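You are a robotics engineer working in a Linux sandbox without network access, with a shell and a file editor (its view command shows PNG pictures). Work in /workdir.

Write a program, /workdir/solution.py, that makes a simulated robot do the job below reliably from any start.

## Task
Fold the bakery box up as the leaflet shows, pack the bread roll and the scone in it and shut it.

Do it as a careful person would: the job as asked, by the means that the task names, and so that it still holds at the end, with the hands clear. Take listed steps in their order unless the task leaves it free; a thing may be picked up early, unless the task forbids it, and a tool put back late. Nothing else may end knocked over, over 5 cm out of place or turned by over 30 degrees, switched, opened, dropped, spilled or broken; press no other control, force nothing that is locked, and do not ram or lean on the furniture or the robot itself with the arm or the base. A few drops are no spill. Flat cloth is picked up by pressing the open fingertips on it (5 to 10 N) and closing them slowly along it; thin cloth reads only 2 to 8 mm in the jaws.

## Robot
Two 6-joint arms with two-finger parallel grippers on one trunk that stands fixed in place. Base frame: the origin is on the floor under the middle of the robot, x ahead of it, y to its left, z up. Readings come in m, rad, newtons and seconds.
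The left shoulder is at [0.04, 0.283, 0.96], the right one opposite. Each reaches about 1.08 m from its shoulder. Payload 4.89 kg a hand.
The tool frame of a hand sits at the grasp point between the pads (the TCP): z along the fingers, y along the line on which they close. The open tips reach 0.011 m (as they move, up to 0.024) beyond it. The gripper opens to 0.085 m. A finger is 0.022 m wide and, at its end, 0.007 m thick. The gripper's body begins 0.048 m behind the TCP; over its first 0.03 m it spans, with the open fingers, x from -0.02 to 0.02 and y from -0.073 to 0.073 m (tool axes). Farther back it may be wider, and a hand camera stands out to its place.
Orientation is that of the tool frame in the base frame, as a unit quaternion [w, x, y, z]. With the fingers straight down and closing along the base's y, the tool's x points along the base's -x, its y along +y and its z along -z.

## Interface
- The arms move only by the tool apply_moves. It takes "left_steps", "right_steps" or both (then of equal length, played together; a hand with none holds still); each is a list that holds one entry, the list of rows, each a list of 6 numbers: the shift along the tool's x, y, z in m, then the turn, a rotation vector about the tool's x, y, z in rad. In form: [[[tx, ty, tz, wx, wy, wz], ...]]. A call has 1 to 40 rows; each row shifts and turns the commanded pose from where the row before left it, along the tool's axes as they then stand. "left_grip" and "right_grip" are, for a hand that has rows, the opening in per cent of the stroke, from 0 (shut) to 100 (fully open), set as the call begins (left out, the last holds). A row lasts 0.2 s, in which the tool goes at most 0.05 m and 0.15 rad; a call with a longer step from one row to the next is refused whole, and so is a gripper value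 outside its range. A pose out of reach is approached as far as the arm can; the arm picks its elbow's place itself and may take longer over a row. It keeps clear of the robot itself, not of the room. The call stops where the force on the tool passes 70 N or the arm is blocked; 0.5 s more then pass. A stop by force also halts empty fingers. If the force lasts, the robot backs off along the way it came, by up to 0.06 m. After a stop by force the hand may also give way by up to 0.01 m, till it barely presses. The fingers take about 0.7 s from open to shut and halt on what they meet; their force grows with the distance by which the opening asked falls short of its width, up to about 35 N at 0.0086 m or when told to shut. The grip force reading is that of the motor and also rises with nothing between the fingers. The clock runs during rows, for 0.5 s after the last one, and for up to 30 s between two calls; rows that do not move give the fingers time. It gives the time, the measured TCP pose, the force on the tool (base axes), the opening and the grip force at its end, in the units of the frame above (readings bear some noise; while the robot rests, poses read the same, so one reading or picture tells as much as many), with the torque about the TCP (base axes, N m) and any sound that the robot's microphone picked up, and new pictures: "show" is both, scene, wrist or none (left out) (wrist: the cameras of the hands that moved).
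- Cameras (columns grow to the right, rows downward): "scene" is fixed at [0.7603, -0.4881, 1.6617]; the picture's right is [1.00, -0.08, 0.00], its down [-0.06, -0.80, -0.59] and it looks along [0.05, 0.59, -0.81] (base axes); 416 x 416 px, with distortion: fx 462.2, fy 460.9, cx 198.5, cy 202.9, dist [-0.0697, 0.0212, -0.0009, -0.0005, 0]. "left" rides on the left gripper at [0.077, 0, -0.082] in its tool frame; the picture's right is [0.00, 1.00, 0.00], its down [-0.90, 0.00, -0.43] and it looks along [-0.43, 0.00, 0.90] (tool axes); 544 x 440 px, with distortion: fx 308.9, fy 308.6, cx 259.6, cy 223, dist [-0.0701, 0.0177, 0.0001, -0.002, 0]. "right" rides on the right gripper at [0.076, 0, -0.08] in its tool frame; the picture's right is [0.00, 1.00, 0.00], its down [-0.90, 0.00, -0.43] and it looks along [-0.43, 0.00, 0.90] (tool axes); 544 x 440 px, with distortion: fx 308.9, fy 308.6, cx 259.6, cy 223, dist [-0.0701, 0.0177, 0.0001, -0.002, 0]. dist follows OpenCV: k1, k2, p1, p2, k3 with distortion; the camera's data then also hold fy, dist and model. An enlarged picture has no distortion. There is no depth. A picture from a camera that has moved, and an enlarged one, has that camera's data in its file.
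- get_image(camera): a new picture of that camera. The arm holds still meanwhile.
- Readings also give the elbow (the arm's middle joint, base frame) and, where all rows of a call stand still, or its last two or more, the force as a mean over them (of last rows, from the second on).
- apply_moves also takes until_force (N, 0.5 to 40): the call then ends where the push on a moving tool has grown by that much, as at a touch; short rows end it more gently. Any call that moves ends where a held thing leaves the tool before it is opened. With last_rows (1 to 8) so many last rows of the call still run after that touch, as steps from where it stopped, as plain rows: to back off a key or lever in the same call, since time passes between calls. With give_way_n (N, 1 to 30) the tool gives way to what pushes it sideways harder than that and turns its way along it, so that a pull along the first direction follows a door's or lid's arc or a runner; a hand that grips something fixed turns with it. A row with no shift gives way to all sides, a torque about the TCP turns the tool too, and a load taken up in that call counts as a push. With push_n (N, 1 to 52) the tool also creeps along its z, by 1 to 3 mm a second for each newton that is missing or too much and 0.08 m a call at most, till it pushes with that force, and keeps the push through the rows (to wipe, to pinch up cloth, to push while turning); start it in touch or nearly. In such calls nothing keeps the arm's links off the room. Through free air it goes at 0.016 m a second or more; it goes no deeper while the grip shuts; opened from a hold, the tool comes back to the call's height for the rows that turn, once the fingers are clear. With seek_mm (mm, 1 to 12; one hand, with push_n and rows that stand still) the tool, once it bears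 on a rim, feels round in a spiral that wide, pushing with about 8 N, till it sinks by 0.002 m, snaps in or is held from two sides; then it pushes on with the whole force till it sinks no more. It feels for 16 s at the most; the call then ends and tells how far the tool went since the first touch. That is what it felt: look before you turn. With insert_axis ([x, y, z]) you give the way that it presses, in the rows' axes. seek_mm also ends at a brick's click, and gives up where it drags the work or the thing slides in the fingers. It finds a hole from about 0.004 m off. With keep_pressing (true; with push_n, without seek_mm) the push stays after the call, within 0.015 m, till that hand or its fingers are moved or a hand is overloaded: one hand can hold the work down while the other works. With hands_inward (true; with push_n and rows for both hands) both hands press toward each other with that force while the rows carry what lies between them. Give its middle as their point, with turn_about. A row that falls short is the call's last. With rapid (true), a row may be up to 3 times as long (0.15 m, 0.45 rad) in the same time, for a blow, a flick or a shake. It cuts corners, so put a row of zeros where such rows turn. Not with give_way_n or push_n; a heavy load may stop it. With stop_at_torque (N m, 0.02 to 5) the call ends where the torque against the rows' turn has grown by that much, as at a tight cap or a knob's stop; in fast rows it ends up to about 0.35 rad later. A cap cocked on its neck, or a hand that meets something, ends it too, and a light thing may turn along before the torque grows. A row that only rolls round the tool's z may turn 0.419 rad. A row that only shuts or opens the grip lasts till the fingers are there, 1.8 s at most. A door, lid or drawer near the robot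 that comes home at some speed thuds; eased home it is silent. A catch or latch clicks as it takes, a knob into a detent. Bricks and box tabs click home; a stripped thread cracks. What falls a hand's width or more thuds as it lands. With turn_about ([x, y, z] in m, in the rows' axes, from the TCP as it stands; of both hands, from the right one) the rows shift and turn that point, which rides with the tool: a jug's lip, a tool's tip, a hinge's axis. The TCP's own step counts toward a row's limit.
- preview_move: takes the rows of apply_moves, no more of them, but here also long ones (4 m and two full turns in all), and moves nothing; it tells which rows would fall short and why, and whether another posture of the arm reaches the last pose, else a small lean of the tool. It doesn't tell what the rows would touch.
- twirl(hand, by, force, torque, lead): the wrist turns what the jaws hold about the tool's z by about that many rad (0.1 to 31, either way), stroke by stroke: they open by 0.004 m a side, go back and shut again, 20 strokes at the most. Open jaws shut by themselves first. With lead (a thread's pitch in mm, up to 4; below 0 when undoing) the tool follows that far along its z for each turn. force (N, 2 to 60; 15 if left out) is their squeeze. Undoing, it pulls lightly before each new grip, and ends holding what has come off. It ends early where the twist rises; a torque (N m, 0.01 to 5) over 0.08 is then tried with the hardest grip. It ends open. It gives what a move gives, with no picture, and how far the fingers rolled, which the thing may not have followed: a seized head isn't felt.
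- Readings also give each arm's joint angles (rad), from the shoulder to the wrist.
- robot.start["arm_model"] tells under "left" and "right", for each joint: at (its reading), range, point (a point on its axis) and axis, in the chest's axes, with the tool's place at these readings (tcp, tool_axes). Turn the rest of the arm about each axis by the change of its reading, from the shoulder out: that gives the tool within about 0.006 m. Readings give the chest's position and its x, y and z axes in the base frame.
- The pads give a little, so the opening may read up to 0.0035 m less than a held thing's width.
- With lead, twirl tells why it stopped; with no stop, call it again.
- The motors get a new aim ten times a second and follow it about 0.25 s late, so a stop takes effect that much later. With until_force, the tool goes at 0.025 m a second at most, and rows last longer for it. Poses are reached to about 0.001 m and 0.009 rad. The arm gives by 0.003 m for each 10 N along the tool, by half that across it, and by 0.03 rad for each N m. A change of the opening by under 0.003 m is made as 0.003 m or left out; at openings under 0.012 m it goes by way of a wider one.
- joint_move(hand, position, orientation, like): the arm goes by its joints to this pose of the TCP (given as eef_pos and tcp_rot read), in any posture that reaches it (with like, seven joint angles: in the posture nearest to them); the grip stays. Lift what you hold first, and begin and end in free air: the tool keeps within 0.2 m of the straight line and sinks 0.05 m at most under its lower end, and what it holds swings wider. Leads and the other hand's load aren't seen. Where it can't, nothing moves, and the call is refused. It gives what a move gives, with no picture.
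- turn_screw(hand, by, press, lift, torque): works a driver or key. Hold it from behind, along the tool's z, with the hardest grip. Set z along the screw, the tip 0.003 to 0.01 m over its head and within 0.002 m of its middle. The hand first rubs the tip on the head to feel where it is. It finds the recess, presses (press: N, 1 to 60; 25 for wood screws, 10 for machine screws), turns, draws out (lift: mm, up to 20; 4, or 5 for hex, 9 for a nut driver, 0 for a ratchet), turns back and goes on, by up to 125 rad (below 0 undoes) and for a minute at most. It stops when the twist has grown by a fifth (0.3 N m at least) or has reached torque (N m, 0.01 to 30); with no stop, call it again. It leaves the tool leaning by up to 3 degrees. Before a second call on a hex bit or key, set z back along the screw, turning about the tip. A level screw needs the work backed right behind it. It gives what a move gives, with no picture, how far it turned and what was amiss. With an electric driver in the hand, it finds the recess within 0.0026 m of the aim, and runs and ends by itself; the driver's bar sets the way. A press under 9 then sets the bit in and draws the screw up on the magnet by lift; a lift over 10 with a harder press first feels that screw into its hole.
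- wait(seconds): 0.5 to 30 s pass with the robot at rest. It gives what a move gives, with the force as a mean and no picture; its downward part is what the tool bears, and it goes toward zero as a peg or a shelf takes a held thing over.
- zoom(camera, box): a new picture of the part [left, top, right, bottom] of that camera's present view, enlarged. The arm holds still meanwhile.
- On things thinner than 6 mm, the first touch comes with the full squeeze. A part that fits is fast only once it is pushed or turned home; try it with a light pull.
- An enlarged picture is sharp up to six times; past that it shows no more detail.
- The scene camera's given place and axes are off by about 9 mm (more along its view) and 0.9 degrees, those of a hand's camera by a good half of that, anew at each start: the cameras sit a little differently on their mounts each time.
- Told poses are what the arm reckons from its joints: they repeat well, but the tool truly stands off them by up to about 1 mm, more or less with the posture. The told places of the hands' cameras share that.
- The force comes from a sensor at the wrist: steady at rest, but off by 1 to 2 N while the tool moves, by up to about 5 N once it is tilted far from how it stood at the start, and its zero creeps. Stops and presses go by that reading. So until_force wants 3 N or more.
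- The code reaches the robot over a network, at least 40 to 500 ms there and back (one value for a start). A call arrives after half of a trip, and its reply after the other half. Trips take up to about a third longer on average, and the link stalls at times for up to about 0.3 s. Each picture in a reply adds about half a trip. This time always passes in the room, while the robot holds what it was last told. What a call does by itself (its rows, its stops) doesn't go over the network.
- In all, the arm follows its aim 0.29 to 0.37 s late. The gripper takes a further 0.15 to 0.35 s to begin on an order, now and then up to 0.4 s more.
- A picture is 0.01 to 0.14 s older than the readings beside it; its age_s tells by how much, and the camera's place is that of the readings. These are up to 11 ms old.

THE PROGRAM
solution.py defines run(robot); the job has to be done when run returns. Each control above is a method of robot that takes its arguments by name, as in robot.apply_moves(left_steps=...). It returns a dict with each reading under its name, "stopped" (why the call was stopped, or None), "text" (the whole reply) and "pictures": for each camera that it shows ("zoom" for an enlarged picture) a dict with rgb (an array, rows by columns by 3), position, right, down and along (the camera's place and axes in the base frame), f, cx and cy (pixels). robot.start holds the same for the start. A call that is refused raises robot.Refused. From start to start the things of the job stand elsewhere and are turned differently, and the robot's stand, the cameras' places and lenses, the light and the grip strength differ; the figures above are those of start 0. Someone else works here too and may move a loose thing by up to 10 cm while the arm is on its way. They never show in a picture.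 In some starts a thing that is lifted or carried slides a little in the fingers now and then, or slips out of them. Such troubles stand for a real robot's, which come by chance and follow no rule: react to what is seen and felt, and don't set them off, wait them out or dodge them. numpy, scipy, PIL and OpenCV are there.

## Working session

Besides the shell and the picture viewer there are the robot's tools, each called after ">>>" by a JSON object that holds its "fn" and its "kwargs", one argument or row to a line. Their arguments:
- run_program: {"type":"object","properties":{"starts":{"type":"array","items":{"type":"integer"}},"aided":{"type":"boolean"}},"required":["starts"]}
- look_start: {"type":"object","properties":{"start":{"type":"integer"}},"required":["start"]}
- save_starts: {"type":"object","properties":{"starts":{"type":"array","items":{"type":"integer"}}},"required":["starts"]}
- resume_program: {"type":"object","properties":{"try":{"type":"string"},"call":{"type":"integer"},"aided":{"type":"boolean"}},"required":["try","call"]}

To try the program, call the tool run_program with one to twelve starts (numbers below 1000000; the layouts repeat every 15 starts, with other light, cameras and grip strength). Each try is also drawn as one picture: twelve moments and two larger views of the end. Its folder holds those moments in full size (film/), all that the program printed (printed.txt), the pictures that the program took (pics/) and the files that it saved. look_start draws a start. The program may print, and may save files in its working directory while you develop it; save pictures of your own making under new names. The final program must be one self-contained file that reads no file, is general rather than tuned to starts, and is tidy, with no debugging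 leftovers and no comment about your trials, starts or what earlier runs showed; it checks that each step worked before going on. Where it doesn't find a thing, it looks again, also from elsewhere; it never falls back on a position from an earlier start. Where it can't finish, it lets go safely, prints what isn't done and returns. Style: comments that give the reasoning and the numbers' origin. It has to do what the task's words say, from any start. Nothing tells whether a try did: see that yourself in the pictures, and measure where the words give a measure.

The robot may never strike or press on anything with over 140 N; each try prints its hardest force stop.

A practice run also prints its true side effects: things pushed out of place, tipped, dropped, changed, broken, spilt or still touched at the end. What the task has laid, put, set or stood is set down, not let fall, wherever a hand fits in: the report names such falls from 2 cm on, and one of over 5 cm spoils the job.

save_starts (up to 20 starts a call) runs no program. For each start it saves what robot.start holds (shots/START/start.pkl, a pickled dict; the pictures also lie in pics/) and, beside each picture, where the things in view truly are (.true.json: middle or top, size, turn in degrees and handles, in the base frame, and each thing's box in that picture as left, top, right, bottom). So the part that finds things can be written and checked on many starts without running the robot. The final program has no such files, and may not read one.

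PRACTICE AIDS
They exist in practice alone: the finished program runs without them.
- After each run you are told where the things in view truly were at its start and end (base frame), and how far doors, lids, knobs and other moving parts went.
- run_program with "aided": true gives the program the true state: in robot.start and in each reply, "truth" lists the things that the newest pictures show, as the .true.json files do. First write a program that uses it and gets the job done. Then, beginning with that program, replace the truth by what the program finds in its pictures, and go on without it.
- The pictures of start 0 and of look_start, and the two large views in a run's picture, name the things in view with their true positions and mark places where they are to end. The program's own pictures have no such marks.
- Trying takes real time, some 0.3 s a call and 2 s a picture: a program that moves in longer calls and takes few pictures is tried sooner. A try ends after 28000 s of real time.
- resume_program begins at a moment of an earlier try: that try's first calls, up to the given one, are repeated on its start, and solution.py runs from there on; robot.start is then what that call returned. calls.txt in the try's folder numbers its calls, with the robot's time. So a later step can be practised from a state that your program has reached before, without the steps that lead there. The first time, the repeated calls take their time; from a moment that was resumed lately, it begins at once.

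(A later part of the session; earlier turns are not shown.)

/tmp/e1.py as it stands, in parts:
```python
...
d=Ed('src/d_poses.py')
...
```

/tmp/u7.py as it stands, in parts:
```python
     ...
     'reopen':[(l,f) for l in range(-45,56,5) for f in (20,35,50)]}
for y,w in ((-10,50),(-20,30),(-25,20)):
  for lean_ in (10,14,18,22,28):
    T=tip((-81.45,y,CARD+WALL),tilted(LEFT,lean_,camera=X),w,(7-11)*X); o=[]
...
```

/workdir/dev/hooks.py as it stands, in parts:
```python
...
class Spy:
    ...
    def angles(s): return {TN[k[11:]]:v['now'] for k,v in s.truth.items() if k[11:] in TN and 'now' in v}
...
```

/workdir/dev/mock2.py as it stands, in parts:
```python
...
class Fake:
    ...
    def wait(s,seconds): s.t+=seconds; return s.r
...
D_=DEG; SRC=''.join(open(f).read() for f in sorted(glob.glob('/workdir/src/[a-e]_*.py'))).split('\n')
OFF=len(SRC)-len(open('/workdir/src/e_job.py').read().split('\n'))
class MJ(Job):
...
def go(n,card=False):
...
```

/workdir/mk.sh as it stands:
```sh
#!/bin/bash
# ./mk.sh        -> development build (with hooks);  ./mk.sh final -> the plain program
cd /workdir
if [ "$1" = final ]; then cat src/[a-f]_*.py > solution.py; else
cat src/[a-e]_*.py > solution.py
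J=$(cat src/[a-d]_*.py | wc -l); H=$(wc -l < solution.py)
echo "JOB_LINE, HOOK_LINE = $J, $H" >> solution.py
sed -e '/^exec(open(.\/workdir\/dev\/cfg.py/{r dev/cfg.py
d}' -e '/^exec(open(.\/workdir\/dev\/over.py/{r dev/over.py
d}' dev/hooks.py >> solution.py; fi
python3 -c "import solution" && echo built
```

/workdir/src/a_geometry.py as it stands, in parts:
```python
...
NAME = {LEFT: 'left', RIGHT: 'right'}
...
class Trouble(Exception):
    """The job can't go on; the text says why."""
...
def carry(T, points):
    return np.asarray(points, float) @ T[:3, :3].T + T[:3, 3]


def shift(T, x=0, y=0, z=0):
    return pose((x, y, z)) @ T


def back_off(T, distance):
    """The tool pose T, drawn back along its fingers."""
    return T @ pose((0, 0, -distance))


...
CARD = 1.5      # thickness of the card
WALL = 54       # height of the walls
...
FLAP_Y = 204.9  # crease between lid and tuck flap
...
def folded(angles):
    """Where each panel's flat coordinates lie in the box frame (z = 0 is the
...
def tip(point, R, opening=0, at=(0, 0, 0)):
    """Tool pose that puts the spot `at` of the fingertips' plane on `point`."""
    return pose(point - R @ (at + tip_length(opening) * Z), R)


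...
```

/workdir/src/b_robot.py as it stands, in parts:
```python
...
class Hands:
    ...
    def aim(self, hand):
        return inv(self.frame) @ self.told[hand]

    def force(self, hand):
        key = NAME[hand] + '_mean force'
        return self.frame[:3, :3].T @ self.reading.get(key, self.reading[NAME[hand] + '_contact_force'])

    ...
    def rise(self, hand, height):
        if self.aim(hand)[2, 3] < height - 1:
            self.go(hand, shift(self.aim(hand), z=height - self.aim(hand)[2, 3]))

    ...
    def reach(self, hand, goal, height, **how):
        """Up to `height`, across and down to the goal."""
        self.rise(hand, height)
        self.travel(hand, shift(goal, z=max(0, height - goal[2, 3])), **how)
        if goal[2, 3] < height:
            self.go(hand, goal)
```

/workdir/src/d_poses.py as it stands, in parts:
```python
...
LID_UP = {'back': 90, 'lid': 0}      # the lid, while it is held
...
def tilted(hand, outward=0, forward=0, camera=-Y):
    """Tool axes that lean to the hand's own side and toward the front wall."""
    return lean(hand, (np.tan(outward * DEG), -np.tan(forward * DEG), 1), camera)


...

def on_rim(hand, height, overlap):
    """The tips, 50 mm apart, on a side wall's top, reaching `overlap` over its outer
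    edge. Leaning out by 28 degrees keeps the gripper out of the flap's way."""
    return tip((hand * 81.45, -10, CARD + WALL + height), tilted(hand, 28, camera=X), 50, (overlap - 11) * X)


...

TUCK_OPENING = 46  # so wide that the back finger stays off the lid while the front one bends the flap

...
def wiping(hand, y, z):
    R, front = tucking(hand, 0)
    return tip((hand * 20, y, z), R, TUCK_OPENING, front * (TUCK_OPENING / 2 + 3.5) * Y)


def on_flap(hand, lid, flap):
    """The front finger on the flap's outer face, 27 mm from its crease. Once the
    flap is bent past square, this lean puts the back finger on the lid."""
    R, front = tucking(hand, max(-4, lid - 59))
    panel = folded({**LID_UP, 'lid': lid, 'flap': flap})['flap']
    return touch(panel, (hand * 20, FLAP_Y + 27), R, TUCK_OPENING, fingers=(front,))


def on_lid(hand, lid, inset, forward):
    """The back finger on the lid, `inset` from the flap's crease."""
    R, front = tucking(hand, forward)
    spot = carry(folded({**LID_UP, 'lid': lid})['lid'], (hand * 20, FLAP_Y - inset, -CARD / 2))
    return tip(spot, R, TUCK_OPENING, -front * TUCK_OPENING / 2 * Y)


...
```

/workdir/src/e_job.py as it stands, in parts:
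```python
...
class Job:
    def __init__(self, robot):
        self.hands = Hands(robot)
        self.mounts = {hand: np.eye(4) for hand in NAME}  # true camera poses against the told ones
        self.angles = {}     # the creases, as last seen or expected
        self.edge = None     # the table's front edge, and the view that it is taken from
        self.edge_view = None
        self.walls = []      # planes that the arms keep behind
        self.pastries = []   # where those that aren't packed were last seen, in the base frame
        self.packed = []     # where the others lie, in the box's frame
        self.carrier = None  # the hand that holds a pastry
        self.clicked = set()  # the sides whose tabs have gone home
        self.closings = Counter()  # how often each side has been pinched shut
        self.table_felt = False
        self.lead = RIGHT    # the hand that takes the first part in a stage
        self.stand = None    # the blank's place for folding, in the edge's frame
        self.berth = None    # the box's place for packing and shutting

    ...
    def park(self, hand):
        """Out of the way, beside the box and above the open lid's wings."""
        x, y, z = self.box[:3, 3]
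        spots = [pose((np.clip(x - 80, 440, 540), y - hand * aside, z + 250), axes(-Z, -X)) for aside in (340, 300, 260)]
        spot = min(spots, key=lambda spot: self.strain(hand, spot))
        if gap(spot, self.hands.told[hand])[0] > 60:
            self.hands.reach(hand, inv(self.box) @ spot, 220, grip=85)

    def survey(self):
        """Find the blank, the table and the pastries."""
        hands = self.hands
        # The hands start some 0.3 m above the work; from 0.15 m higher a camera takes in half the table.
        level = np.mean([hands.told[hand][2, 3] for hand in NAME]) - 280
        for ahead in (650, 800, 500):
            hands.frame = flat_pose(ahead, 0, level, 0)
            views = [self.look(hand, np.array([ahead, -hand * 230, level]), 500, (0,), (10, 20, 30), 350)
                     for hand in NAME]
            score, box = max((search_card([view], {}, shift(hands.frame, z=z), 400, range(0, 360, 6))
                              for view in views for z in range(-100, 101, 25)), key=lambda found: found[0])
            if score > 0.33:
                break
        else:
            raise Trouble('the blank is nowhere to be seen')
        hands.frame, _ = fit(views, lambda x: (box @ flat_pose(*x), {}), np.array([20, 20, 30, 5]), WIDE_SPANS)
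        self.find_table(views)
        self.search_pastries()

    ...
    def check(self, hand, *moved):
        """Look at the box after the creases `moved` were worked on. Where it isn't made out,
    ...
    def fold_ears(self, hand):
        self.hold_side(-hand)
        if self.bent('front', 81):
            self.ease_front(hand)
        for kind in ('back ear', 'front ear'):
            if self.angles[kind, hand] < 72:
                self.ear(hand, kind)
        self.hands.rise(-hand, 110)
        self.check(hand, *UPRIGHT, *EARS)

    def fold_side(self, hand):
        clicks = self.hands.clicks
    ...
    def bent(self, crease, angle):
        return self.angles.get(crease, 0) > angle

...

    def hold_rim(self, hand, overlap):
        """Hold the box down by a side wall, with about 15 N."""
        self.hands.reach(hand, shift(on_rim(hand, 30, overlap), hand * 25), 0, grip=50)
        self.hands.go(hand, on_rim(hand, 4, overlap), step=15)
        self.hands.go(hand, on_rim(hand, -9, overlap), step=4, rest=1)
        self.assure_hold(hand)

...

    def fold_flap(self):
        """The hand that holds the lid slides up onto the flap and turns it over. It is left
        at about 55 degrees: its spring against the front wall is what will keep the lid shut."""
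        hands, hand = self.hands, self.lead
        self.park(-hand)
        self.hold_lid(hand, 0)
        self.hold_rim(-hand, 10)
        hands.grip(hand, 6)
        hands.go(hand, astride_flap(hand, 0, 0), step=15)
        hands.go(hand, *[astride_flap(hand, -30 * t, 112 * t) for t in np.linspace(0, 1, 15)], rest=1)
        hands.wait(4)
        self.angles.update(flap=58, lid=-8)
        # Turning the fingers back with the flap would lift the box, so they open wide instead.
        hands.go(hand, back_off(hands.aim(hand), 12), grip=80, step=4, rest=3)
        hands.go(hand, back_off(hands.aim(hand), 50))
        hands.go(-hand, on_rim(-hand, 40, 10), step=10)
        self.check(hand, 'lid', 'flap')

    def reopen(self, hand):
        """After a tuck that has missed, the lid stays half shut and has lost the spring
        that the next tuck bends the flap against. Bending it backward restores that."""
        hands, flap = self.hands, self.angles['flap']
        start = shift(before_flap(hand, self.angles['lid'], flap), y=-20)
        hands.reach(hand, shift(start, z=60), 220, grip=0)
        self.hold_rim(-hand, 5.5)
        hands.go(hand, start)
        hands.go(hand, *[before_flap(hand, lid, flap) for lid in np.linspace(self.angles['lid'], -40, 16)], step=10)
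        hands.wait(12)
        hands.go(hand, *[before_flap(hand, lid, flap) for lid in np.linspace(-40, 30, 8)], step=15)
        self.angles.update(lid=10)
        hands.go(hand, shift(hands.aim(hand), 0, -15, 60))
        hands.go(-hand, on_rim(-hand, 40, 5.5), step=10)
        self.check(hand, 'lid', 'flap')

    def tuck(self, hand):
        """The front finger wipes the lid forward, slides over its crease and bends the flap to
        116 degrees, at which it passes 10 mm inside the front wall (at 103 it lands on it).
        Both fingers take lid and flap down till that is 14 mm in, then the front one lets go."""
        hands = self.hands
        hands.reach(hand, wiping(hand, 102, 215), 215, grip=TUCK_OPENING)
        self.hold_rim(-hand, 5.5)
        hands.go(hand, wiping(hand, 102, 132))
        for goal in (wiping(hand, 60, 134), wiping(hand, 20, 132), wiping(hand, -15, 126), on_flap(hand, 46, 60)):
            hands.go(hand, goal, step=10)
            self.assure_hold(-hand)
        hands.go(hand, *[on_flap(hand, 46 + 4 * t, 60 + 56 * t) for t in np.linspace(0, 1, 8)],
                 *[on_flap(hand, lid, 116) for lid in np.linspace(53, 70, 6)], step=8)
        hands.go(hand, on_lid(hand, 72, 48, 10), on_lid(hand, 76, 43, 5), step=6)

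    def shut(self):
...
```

```bash
cd /workdir && python3 - <<'E'
def sub(p,a,b):
    s=open(p).read(); assert s.count(a)==1,(s.count(a),a); open(p,'w').write(s.replace(a,b))
P,J='src/d_poses.py','src/e_job.py'
s=open(P).read()
sub(P,s[s.index('def on_rim('):s.index('TUCK_OPENING = 46')],'''RIM_OPENING = 30


def on_rim(hand, height, overlap=7):
    """The tips on the front half of a side wall's top, reaching `overlap` over its outer edge; the
    wing comes down 8 mm inside that. Leaning out by 21 degrees keeps the gripper out of the flap's
    way. With more lean, tips that slide would wedge the box aside, whose friction angle is 24."""
    return tip((hand * 81.45, -20, CARD + WALL + height), tilted(hand, 21, camera=X), RIM_OPENING, (overlap - 11) * X)


def before_flap(hand, lid):
    """The side of the shut fingers against the far edge of the flap, at its usual 55 degrees.
    That angle is hard to see from above, so the tips reach 26 mm further down."""
    edge = carry(folded({**LID_UP, 'lid': lid, 'flap': 55})['flap'], (hand * 20, FLAP_Y + 48, 0))
    return tip(edge - (0, 13, 26), tilted(hand, camera=X))


''')
s=open(J).read()
sub(J,s[s.index('    def hold_rim('):s.index('    def fold_flap(')],'''    def hold_rim(self, hand, overlap=7):
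        """Hold the box down by a side wall, with about 15 N."""
        self.hands.reach(hand, shift(on_rim(hand, 30, overlap), hand * 25), 0, grip=RIM_OPENING)
        self.hands.go(hand, on_rim(hand, 4, overlap), step=15)
        self.hands.go(hand, on_rim(hand, -8, overlap), step=4, rest=1)
        self.rim_force = self.hands.force(hand)[2]
        self.assure_hold(hand)

    def assure_hold(self, hand):
        """Tips that miss the rim or slide down off it lose their force."""
        if self.hands.force(hand)[2] < max(5, 0.65 * self.rim_force):
            raise Trouble(f'the {NAME[hand]} hand has no hold on the box')

    def leave_rim(self, hand):
        self.hands.go(hand, back_off(self.hands.aim(hand), 60), step=10)

''')
sub(J,'''        hands.go(-hand, on_rim(-hand, 40, 10), step=10)
''','''        self.leave_rim(-hand)
''')
s=open(J).read()
sub(J,s[s.index("        hands, flap = self.hands, self.angles['flap']\n"):s.index('    def tuck(')],'''        hands = self.hands
        start = shift(before_flap(hand, self.angles['lid']), y=-20)
        hands.reach(hand, shift(start, z=60), 220, grip=0)
        self.hold_rim(-hand)
        hands.go(hand, start)
        hands.go(hand, *[before_flap(hand, lid) for lid in np.linspace(self.angles['lid'], -40, 16)], step=10)
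        hands.wait(12)
        hands.go(hand, *[before_flap(hand, lid) for lid in np.linspace(-40, 30, 8)], step=15)
        self.angles.update(lid=10, flap=50)
        hands.go(hand, shift(hands.aim(hand), 0, -15, 60))
        self.leave_rim(-hand)
        self.check(hand, 'lid', 'flap')
        if self.bent('lid', 30):
            raise Trouble('the lid is still half shut')

''')
sub(J,'''        self.hold_rim(-hand, 5.5)
        hands.go(hand, wiping(hand, 102, 132))
        for goal in (wiping(hand, 60, 134), wiping(hand, 20, 132), wiping(hand, -15, 126), on_flap(hand, 46, 60)):
            hands.go(hand, goal, step=10)
            self.assure_hold(-hand)
''','''        self.hold_rim(-hand)
        hands.go(hand, wiping(hand, 102, 132))
        # Without the hold, the wipe would drag the box toward the table's edge. So it goes by short legs.
        wipe = [wiping(hand, y, z) for y, z in ((60, 134), (40, 133), (20, 132), (2, 129), (-15, 126))]
        for goal in wipe + [on_flap(hand, 46, 60)]:
            if not hands.go(hand, goal, step=10, carrying=True):
                raise Trouble('the box slips')
            self.assure_hold(-hand)
''')
sub(J,'''        hands.go(hand, on_lid(hand, 72, 48, 10), on_lid(hand, 76, 43, 5), step=6)
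''','''        hands.go(hand, on_lid(hand, 72, 48, 10), on_lid(hand, 76, 43, 5), on_lid(hand, 82, 35, 2), step=6)
        self.leave_rim(-hand)  # before the wing's crease comes down beside its tips
''')
sub(J,'''        hands.rise(-hand, 110)
        self.check(hand, 'lid', 'flap')
        self.park(hand)
''','''        self.check(hand, 'lid', 'flap')
        self.park(hand)
''')
sub(J,'''        self.table_felt = False
''','''        self.table_felt = False
        self.rim_force = 0   # with which a hand took hold of the box's rim
''')
E
sed -n '/^def lid_reach/,$p' src/d_poses.py; grep -n "on_rim\|before_flap" src/*.py dev/mock2.py dev/over.py | cut -c1-170; sed -n 30,70p dev/mock2.py | cut -c1-240
```

```text
def lid_reach(packer, lead):
    """The same while one hand packs the box and the hand `lead` shuts it."""
    poses = [(-lead, astride_lid(-lead, 155, 35, 25)), (lead, astride_lid(lead, 155, 35, 0)),
             (lead, astride_flap(lead, -30, 112)), (lead, wiping(lead, 102, 200)),
             (packer, holding(SPOTS[0], 200, 0))]
    for hand in NAME:
        poses += [(hand, shift(push(hand, 'wing', 0, LID_UP, clear=14), hand * 40)),
                  (hand, back_off(push(hand, 'wing', 70, LID_UP), 70))]
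    return poses
src/d_poses.py:161:def on_rim(hand, height, overlap=7):
src/d_poses.py:168:def before_flap(hand, lid):
src/e_job.py:683:        self.hands.reach(hand, shift(on_rim(hand, 30, overlap), hand * 25), 0, grip=RIM_OPENING)
src/e_job.py:684:        self.hands.go(hand, on_rim(hand, 4, overlap), step=15)
src/e_job.py:685:        self.hands.go(hand, on_rim(hand, -8, overlap), step=4, rest=1)
src/e_job.py:719:        start = shift(before_flap(hand, self.angles['lid']), y=-20)
src/e_job.py:723:        hands.go(hand, *[before_flap(hand, lid) for lid in np.linspace(self.angles['lid'], -40, 16)], step=10)
src/e_job.py:725:        hands.go(hand, *[before_flap(hand, lid) for lid in np.linspace(-40, 30, 8)], step=15)
                s.T[h]=s.T[h]@pose(w[:3]*1000,cv2.Rodrigues(w[3:])[0])
            if 'until_force' in k and s.T[mv[0]][2,3]-tip_length(H.opening(mv[0]))<(751 if 'pack' in tag else 741.5): stop='as much as was asked' if 'raise_side' not in tag else None
            for h in mv:
                q,e=chk.ARM[NAME[h]].ik(s.T[h],s.q[h]); s.q[h]=q if e<1 else s.q[h]; c='LR'[h>0]
                low(c+'err',1-e); low(c+'q3lo',q[2]/D_-22); low(c+'q3hi',156.5-q[2]/D_); low(c+'q6',170-abs(q[5])/D_); low(c+'s5',abs(np.sin(q[4]))*100-35)
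                if i%3==0 or i==n-1:
                    sp=[chk.spheres(NAME[g],s.T[g],H.opening(g),s.q[g]) for g in (h,-h)]; _,P,r,_=sp[0]
                    low(c+'body',chk.keepout(NAME[h],s.T[h],q)[0]+10)
                    low(c+'wall',s.wall[1]-(P@s.wall[0]+r).max()-25)
                    d=np.linalg.norm(P[:,None]-sp[1][1][None],axis=2)-r[:,None]-sp[1][2][None]; a,b=np.unravel_index(d.argmin(),d.shape); low('arms',d.min()-20,sp[0][0][a]+'/'+sp[1][0][b])
                if s.card and 'survey' not in [f.function for f in fr]:
                    for d,p,g in chk.clear(inv(H.frame)@s.T[h],H.opening(h),old(s.job.angles),-carry(inv(s.job.edge),H.frame[:3,3])[1],None,6): low(c+'>'+p,d-6,g)
            if stop: break
        for h in NAME:
            x,y,z,w=Rotation.from_matrix(s.T[h][:3,:3]).as_quat(); s.r[NAME[h]+'_eef_pos']=list(s.T[h][:3,3]/1000); s.r[NAME[h]+'_tcp_rot']=[w,x,y,z]; s.r[NAME[h]+'_joint angles']=list(np.insert(s.q[h],2,0))
        s.r['stopped']=stop; return dict(s.r)
D_=DEG; SRC=''.join(open(f).read() for f in sorted(glob.glob('/workdir/src/[a-e]_*.py'))).split('\n')
OFF=len(SRC)-len(open('/workdir/src/e_job.py').read().split('\n'))
class MJ(Job):
    def picture(s,h):
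        class V: camera=s.hands.measured(h)@CAMERA; hand=h
        return V
    def locate(s,*a,**k): return True
    def assure_hold(s,h): pass
    def close_side(s,h):
        r=super().close_side(h); s.hands.clicks+=1; return r
    def set_down(s,h):
        super().set_down(h); P=s.P; i=min(range(2),key=lambda i:np.linalg.norm(P[i]-s.pastries[0])); P[i]=np.r_[carry(s.hands.measured(h),21*Z)[:2],760]
def go(n,card=False):
    global search_card,fit,find_edge,table_ends,find_pastries
    R=Fake(n,card); J=MJ(R); R.job=J; R.T={h:J.hands.measured(h) for h in NAME}; R.q={h:J.hands.arm[h].solve(R.T[h])[0] for h in NAME}
    th={**things(n),**things(n+15)}; b=th['bakery box']; B=flat_pose(b['centre'][0]*1000,b['centre'][1]*1000,740,b['yaw']); a,d=EDGES[n%15]
    E=flat_pose(0,0,740,a-90)@pose(d*Y); ends=(-600,600) if a==0 else (-160,1040); R.wall=(E[:3,0],E[:3,0]@carry(E,ends[1]*X))
    P=[np.array(th[k]['centre'])*1000 for k in ('bread roll','scone')]
    J.P=P; search_card=lambda *a:(1,B); fit=lambda v,m,sc,*a:m(0*sc); find_edge=lambda v,c:E@pose(carry(inv(E),c)[0]*X)
    table_ends=lambda v,e:np.array(ends)-carry(inv(E),e[:3,3])[0]; find_pastries=lambda v,c,r:[p for p in P if np.linalg.norm(p-c)<r]
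    o=''
    try:
        for _ in range(20):
            todo=[x for x in J.plan() if not x[1]]
            if not todo: break
```

```bash
cd /workdir && cat > dev/cfg.py <<'E'
LAST=99
RESUMES={976:('058/166',None)}
E
./mk.sh && (for k in 1c 0 4 9 12 14; do timeout 550 python3 dev/mock2.py $k > /tmp/mock_$k.txt 2>&1 & done; wait; for k in 1c 0 4 9 12 14; do grep -E "^==|fold_flap|shut|rror" /tmp/mock_$k.txt | cut -c1-260; done)
```

```text
built
== 1  [572.  20.] -92 1 [625.  20.] -90 1 t 781 calls 321
== 0  [622.  57.] -47 1 [638. 130.] -67 -1 t 800 calls 325
== 4  [619. 116.] -47 1 [600. 225.] -67 -1 t 794 calls 323
== 9  [672. -50.] -92 1 [725.  40.] -90 -1 t 788 calls 324
== 12  [422.  -3.] -92 1 [475.  -3.] -90 1 t 779 calls 324
== 14  [422.  13.] -92 1 [475.  13.] -90 1 t 777 calls 325
```

>>> {"fn": "resume_program", "kwargs": {
  "try": "058_start166",
  "call": 420,
  "aided": true
}}

```text
start 166: the program ran to its end; ended at 1383 s after 89 calls; force stops 0; side effects: none; picture: runs/064_start166/film.png
truly, at the start (base frame, m): bakery box middle [0.695, 0.02, 0.741], turned -72.0 degrees; bread roll middle [0.788, -0.329, 0.768], turned 14.0 degrees; bakery box inside top [0.698, 0.021, 0.742], turned -72.0 degrees; scone middle [0.881, -0.305, 0.768], turned 14.0 degrees; bakery box left wall top middle [0.651, 0.15, 0.741], turned to -0.0 degrees (shut 90.0, open 0.0); bakery box left inner wall middle [0.642, 0.177, 0.741], turned to -0.0 degrees (shut 90.0, open 0.0); bakery box left outer wall middle [0.661, 0.122, 0.741], turned to -0.0 degrees (shut 90.0, open 0.0); bakery box left front ear middle [0.591, 0.091, 0.741], turned to -0.0 degrees (shut 90.0, open 0.0); bakery box left back ear middle [0.735, 0.139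, 0.741], turned to 0.0 degrees (shut 90.0, open 0.0); bakery box front wall middle [0.621, -0.005, 0.741], turned to 0.0 degrees (shut 90.0, open 0.0); bakery box back wall middle [0.769, 0.044, 0.741], turned to -0.0 degrees (shut 90.0, open 0.0); bakery box left lid wing middle [0.814, 0.157, 0.741], turned to 0.0 degrees (shut 90.0, open 0.0); bakery box lid middle [0.842, 0.068, 0.741], turned to -0.0 degrees (shut 90.0, open 0.0); bakery box right front ear middle [0.654, -0.1, 0.741], turned to -0.0 degrees (shut 90.0, open 0.0); bakery box right outer wall middle [0.729, -0.083, 0.741], turned to -0.0 degrees (shut 90.0, open 0.0); bakery box right back ear middle [0.799, -0.052, 0.741], turned to 0.0 degrees (shut 90.0, open 0.0)
truly, at the end (base frame, m): bakery box middle [0.609, 0.022, 0.741], turned -92.0 degrees; bakery box inside top [0.613, 0.022, 0.742], turned -92.0 degrees; scone middle [0.631, 0.004, 0.76], turned 29.0 degrees; bakery box right wall top middle [0.606, -0.057, 0.795], turned to 91.3 degrees (shut 90.0, open 0.0); bakery box left wall top middle [0.612, 0.101, 0.795], turned to 88.2 degrees (shut 90.0, open 0.0); bakery box right outer wall middle [0.606, -0.059, 0.768], turned to 89.5 degrees (shut 90.0, open 0.0); bakery box left outer wall middle [0.612, 0.103, 0.768], turned to 89.5 degrees (shut 90.0, open 0.0); bakery box left lid wing middle [0.611, 0.094, 0.773], turned to 89.7 degrees (shut 90.0, open 0.0); bakery box left inner wall middle [0.612, 0.098, 0.769], turned to 91.0 degrees (shut 90.0, open 0.0); bakery box right lid wing middle [0.606, -0.049, 0.773], turned to 95.1 degrees (shut 90.0, open 0.0); cooling board middle [0.834, -0.317, 0.745], turned -76.0 degrees; bakery box lid middle [0.609, 0.022, 0.793],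 turned to 91.5 degrees (shut 90.0, open 0.0); bakery box front wall middle [0.558, 0.024, 0.768], turned to 89.4 degrees (shut 90.0, open 0.0); bakery box back wall middle [0.659, 0.02, 0.768], turned to 90.9 degrees (shut 90.0, open 0.0)
truly, parts that move: bakery box left wall top turns from 90 (shut) to 0 (open) degrees: -0 at the start, -0 to 88.2 on the way, 88.2 at the end; bakery box left inner wall turns from 90 (shut) to 0 (open) degrees: -0 at the start, -0 to 91.1 on the way, 91 at the end; bakery box left outer wall turns from 90 (shut) to 0 (open) degrees: -0 at the start, -0 to 90.4 on the way, 89.5 at the end; bakery box left front ear turns from 90 (shut) to 0 (open) degrees: -0 at the start, -0 to -0 on the way, -0 at the end; bakery box left back ear turns from 90 (shut) to 0 (open) degrees: 0 at the start, 0 to 0 on the way, 0 at the end; bakery box front wall turns from 90 (shut) to 0 (open) degrees: 0 at the start, 0 to 91.4 on the way, 89.4 at the end; bakery box back wall turns from 90 (shut) to 0 (open) degrees: -0 at the start, -0 to 91.4 on the way, 90.9 at the end; bakery box left lid wing turns from 90 (shut) to 0 (open) degrees: 0 at the start, 0 to 89.7 on the way, 89.7 at the end
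resumed True
again: shut the lid call 441 B90 F90 flap35 lid56 lw90 rw92 | true B91 F91 flap55 lid55 lw90 rw95
ALL DONE t=1383 B91 F89 flap88 lid92 lw90 rw95
```

```bash
cd /workdir && cut -c1-230 runs/064_start166/trace.txt | sed 's/ ~[a-zA-Z]*//g; s/lw90 rw95//; s/attempt:[0-9]*>//' | head -70
```

```text
===== 14 shut the lid 
395 1079  shut:758>reopen:720 R[20 -110 197] F[-1.2 -0.1 -0.5] w0.0/16.0 | B91 F91 flap54 lid55  (1.0 2.9 0.0 y-0.8) 634 3 760;
396 1080  shut:758>reopen:720 R[20 -110 128] F[-1.1 -0.4 0.1] w0.0/15.6 | B91 F91 flap54 lid55 
397 1084  shut:758>reopen:721>hold_rim:683 L[-110 -21 85] F[-0.5 1.0 0.8] w30.0/0.0 | B91 F91 flap54 lid55 
398 1086  shut:758>reopen:721>hold_rim:684 L[-85 -21 58] F[-0.3 0.6 0.6] w30.0/0.1 | B91 F91 flap54 lid55 
399 1087  shut:758>reopen:721>hold_rim:685 L[-84 -21 53] F[-0.7 -2.2 16.1] w31.1/2.4 | B91 F91 flap54 lid55 
400 1089  shut:758>reopen:722 L[-84 -21 53] F[-0.4 -2.1 16.4] w31.1/2.1 R[20 -111 68] F[-1.4 -0.8 -0.2] w0.0/15.1 | B91 F91 flap54 lid55 
401 1096  shut:758>reopen:723 L[-84 -21 53] F[-0.6 -1.8 16.1] w30.8/1.8 R[20 88 152] F[-1.2 -0.6 0.4] w0.0/16.8 | B88 F91 flap46 lid-34 
402 1109 wait shut:758>reopen:724 L[-84 -21 53] F[-0.5 -1.5 16.0] w30.8/1.0 | B88 F91 flap46 lid-33 
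403 1113  shut:758>reopen:725 L[-84 -21 53] F[-0.3 -1.4 16.0] w30.8/1.4 R[20 -61 120] F[-1.4 0.2 0.2] w0.0/15.8 | B89 F91 flap46 lid-5 
404 1114  shut:758>reopen:727 L[-84 -21 53] F[-0.5 -0.9 15.7] w30.8/1.0 R[20 -76 181] F[-1.2 -0.2 -0.1] w0.0/15.6 | B89 F91 flap46 lid-5 
405 1116  shut:758>reopen:728>leave_rim:695 L[-106 -21 102] F[0.8 0.6 -0.3] w30.0/0.1 | B89 F91 flap46 lid-5 
406 1118  check:146>look_at_box:47>park:57 L[-107 -21 198] F[0.3 1.1 -0.7] w30.0/0.2 | B89 F91 flap46 lid-5 
407 1121  check:146>look_at_box:47>park:57 L[-340 -82 239] F[1.1 0.8 0.4] w85.1/0.1 | B89 F91 flap46 lid-5 
408 1122  check:146>look_at_box:49>look:42 R[20 -75 196] F[-1.4 -0.2 -0.2] w0.0/16.0 | B89 F91 flap46 lid-5 
409 1126  check:146>look_at_box:49>look:42 R[-0 43 233] F[-1.5 -0.2 0.4] w85.1/0.0 | B89 F91 flap46 lid-5 
410 1128  check:146>look_at_box:49>look:43 R[-0 42 233] F[-1.3 -0.1 0.4] w85.1/0.1 | B89 F91 flap46 lid-5 
411 1128 PIC look_at_box:49>look:44>picture:34 | B89 F91 flap46 lid-5  637 56 760; 634 3 760;
  # locate True q0.91 err (-1.6 4.5 0.0 y0.7) lbe90/999 rbe90/999 lfe90/999 rfe90/999 lid-2/-5 flap43/46
412 1139  shut:759>tuck:738 R[20 128 215] F[-1.6 -0.5 -0.3] w46.5/0.0 | B89 F91 flap46 lid-5  (1.5 -4.5 0.0 y-0.7) cpu6
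413 1143  shut:759>tuck:739>hold_rim:683 L[-110 -21 84] F[-0.5 0.5 0.6] w30.5/0.0 | B89 F91 flap46 lid-5 
414 1144  shut:759>tuck:739>hold_rim:684 L[-85 -22 58] F[-0.4 1.2 0.1] w30.5/0.0 | B89 F91 flap46 lid-5 
415 1147  shut:759>tuck:739>hold_rim:685 L[-84 -21 53] F[-0.4 -3.2 16.1] w30.8/3.2 | B89 F91 flap46 lid-5 
416 1148  shut:759>tuck:740 L[-84 -21 53] F[-0.7 -3.1 16.3] w30.8/2.7 R[20 127 132] F[-1.1 0.2 0.5] w46.5/0.1 | B89 F91 flap46 lid-5 
417 1150  shut:759>tuck:744 L[-84 -21 53] F[-0.6 -3.1 15.9] w30.8/2.8 R[20 85 135] F[-0.7 0.6 -0.1] w46.5/0.2 | B90 F91 flap46 
418 1152  shut:759>tuck:744 L[-84 -21 53] F[-0.6 -3.0 16.3] w30.8/3.2 R[20 65 134] F[-1.0 0.4 -0.2] w46.5/0.0 | B90 F91 flap47 lid12 
419 1153  shut:759>tuck:744 L[-84 -21 53] F[-0.5 -2.9 16.1] w30.8/2.9 R[20 45 132] F[-1.2 0.6 -0.2] w45.9/0.0 | B91 F91 flap47 lid22 
420 1154  shut:759>tuck:744 L[-84 -21 53] F[-0.6 -3.1 16.0] w30.8/2.4 R[20 27 129] F[-1.0 0.8 0.3] w45.9/0.2 | B91 F91 flap47 lid32 
421 1156  shut:759>tuck:744 L[-84 -21 53] F[-0.8 -2.7 15.9] w30.8/3.3 R[19 10 127] F[-2.0 0.9 0.3] w45.9/0.1 | B91 F91 flap47 lid40 
422 1157  shut:759>tuck:744 L[-84 -21 53] F[-0.6 -2.8 15.9] w30.8/2.3 R[20 -23 118] F[-1.2 0.6 0.8] w46.5/0.0 | B91 F91 flap54 lid46 
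423 1160  shut:759>tuck:747 R[20 -13 94] F[-0.8 -0.9 1.5] w46.8/0.9 | B90 F91 flap95 lid52  (0.5 4.5 0.0 y4.3) 644 59 761; 644 4 760; STOP stopped in row 8 (left hand): the held thing left the tool; the comman
424 1163  shut:759>tuck:747 L[-85 -17 53] F[0.4 1.9 15.3] w30.0/2.5 R[20 -17 76] F[1.6 -3.1 16.8] w50.1/12.2 | B91 F91 flap103 lid60  (0.5 5.5 0.0 y4.3) 643 58 760; 645 4 760;
425 1165  shut:759>tuck:749 L[-86 -19 52] F[-2.8 -1.2 15.7] w30.0/2.3 R[21 -28 77] F[3.6 13.8 22.9] w49.6/12.4 | B91 F84 flap94 lid62  (2.5 -1.5 0.0 y0.3) 640 56 760; 641 3 760;
426 1167  shut:759>tuck:750>leave_rim:695 L[-107 -19 102] F[-0.2 0.6 -0.6] w28.8/0.0 R[20 -30 77] F[1.0 5.8 24.5] w49.6/12.2 | B91 F84 flap94 lid62  (0.5 -4.5 0.0 y0.3) 638 58 760; 639 4 760;
427 1168  <genexpr>:840>shut:760 R[20 -42 57] F[-1.2 0.9 2.4] w43.7/0.9 | B91 F91 flap52 lid87  (0.6 -12.5 0.0 y-0.7) 631 58 760; 630 5 760; STOP stopped in row 4 (right hand): the held thing left the tool; th
428 1170  <genexpr>:840>shut:760 L[-107 -20 102] F[-0.6 1.0 -0.3] w28.8/0.1 R[19 -44 57] F[-1.8 -0.3 4.3] w46.8/0.6 | B91 F91 flap52 lid87  631 58 760; 630 4 760;
429 1172  <genexpr>:840>shut:762 R[19 -43 57] F[-1.5 1.2 8.0] w47.6/1.9 | B91 F91 flap52 lid87 
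430 1184 wait <genexpr>:840>shut:763 R[19 -44 57] F[-1.5 1.0 7.6] w47.6/1.7 | B91 F91 flap49 lid87 
431 1187  <genexpr>:840>shut:765 R[20 -44 93] F[-1.5 -0.1 -0.1] w46.8/0.0 | B91 F91 flap49 lid62  (1.6 -12.5 0.0 y-0.7)
432 1189  check:146>look_at_box:47>park:57 L[-107 -20 198] F[0.2 0.7 -0.3] w28.8/0.1 | B91 F91 flap52 lid62 
433 1193  check:146>look_at_box:47>park:57 L[-340 -88 239] F[0.6 0.6 0.1] w85.1/0.0 | B91 F91 flap55 lid61 
434 1194  check:146>look_at_box:49>look:42 R[20 -44 199] F[-1.5 -0.1 -0.2] w46.8/0.1 | B91 F91 flap55 lid55 
435 1198  check:146>look_at_box:49>look:42 R[-0 43 232] F[-1.3 0.2 -0.1] w85.1/0.1 | B91 F91 flap55 lid55 
436 1200  check:146>look_at_box:49>look:43 R[-0 43 232] F[-1.3 0.0 -0.1] w85.1/0.0 | B91 F91 flap55 lid55 
437 1200 PIC look_at_box:49>look:44>picture:34 | B91 F91 flap55 lid55 
  # locate True q0.77 err (-0.9 -2.5 0.0 y0.4) lbe90/999 rbe90/999 lfe90/999 rfe90/999
438 1225  check:152>look_at_box:49>look:42 R[46 -25 262] F[-2.1 -0.3 -0.3] w85.1/0.1 | B91 F91 flap55 lid55  (0.9 2.5 0.0 y-0.4) cpu23
439 1228  check:152>look_at_box:49>look:43 R[46 -25 262] F[-2.2 -0.2 -0.2] w85.1/0.1 | B91 F91 flap55 lid55 
440 1228 PIC look_at_box:49>look:44>picture:34 | B91 F91 flap55 lid55 
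  # locate True q0.92 err (-0.9 -2.4 0.0 y0.6) lbe90/999 rbe90/999 lfe90/999 rfe90/999 rw92/95 flap35/55
441 1244  shut:767>park:57 R[341 -78 238] F[-1.9 -0.4 0.0] w85.1/0.1 | B91 F91 flap55 lid55  (0.9 2.4 0.0 y-0.6) cpu14
== done 14 call 441 box (611.6 22.9 740.0 y-90.4) B90 F90 flap35 lid56 lw90 rw92
===== 14 shut the lid 
442 1247  shut:758>reopen:720 R[20 -110 195] F[-1.6 -0.0 -0.2] w0.0/17.2 | B91 F91 flap55 lid55 
443 1248  shut:758>reopen:720 R[20 -110 127] F[-1.9 0.2 0.2] w0.0/16.9 | B91 F91 flap55 lid55 
444 1252  shut:758>reopen:721>hold_rim:683 L[-110 -20 84] F[-1.1 0.3 0.5] w29.7/0.2 | B91 F91 flap55 lid55 
445 1254  shut:758>reopen:721>hold_rim:684 L[-85 -20 58] F[-0.6 1.3 0.9] w29.7/0.1 | B91 F91 flap55 lid55 
446 1256  shut:758>reopen:721>hold_rim:685 L[-85 -20 53] F[-1.7 -2.4 18.7] w31.1/2.2 | B91 F91 flap55 lid55 
447 1257  shut:758>reopen:722 L[-85 -20 53] F[-1.7 -2.4 18.3] w31.1/2.5 R[20 -111 68] F[-1.8 -0.0 -0.2] w0.0/16.3 | B91 F91 flap55 lid55 
448 1264  shut:758>reopen:723 L[-85 -20 54] F[-1.6 -2.4 18.8] w30.8/1.6 R[20 89 151] F[-1.6 -0.6 -0.1] w0.0/17.2 | B88 F91 flap54 lid-37  631 58 760; 631 4 760;
449 1277 wait shut:758>reopen:724 L[-85 -20 54] F[-1.5 -1.9 18.3] w30.8/1.8 | B89 F91 flap53 lid-36 
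450 1281  shut:758>reopen:725 L[-85 -20 53] F[-1.5 -1.0 18.3] w30.5/1.2 R[20 -60 120] F[-1.7 0.3 -0.2] w0.0/16.6 | B89 F91 flap52 lid-5 
451 1282  shut:758>reopen:727 L[-85 -20 53] F[-1.5 -0.4 17.7] w30.5/1.5 R[20 -76 180] F[-1.4 -0.2 -0.4] w0.0/17.1 | B89 F91 flap52 lid-5 
452 1284  shut:758>reopen:728>leave_rim:695 L[-107 -20 102] F[-0.2 0.7 0.5] w29.7/0.0 | B89 F91 flap52 lid-5 
453 1286  check:146>look_at_box:47>park:57 L[-107 -21 197] F[-0.2 0.6 -0.3] w29.7/0.0 | B89 F91 flap52 lid-5 
454 1290  check:146>look_at_box:47>park:57 L[-339 -82 239] F[0.6 0.6 0.3] w84.8/0.0 | B89 F91 flap52 lid-5 
455 1291  check:146>look_at_box:49>look:42 R[20 -75 196] F[-1.3 0.2 -1.0] w0.0/16.7 | B89 F91 flap52 lid-5 
456 1294  check:146>look_at_box:49>look:42 R[-0 42 232] F[-1.6 -0.1 -0.5] w84.8/0.0 | B89 F91 flap52 lid-5 
457 1296  check:146>look_at_box:49>look:43 R[-0 42 232] F[-1.7 -0.1 -0.2] w84.8/0.1 | B89 F91 flap52 lid-5 
458 1296 PIC look_at_box:49>look:44>picture:34 | B89 F91 flap52 lid-5 
```

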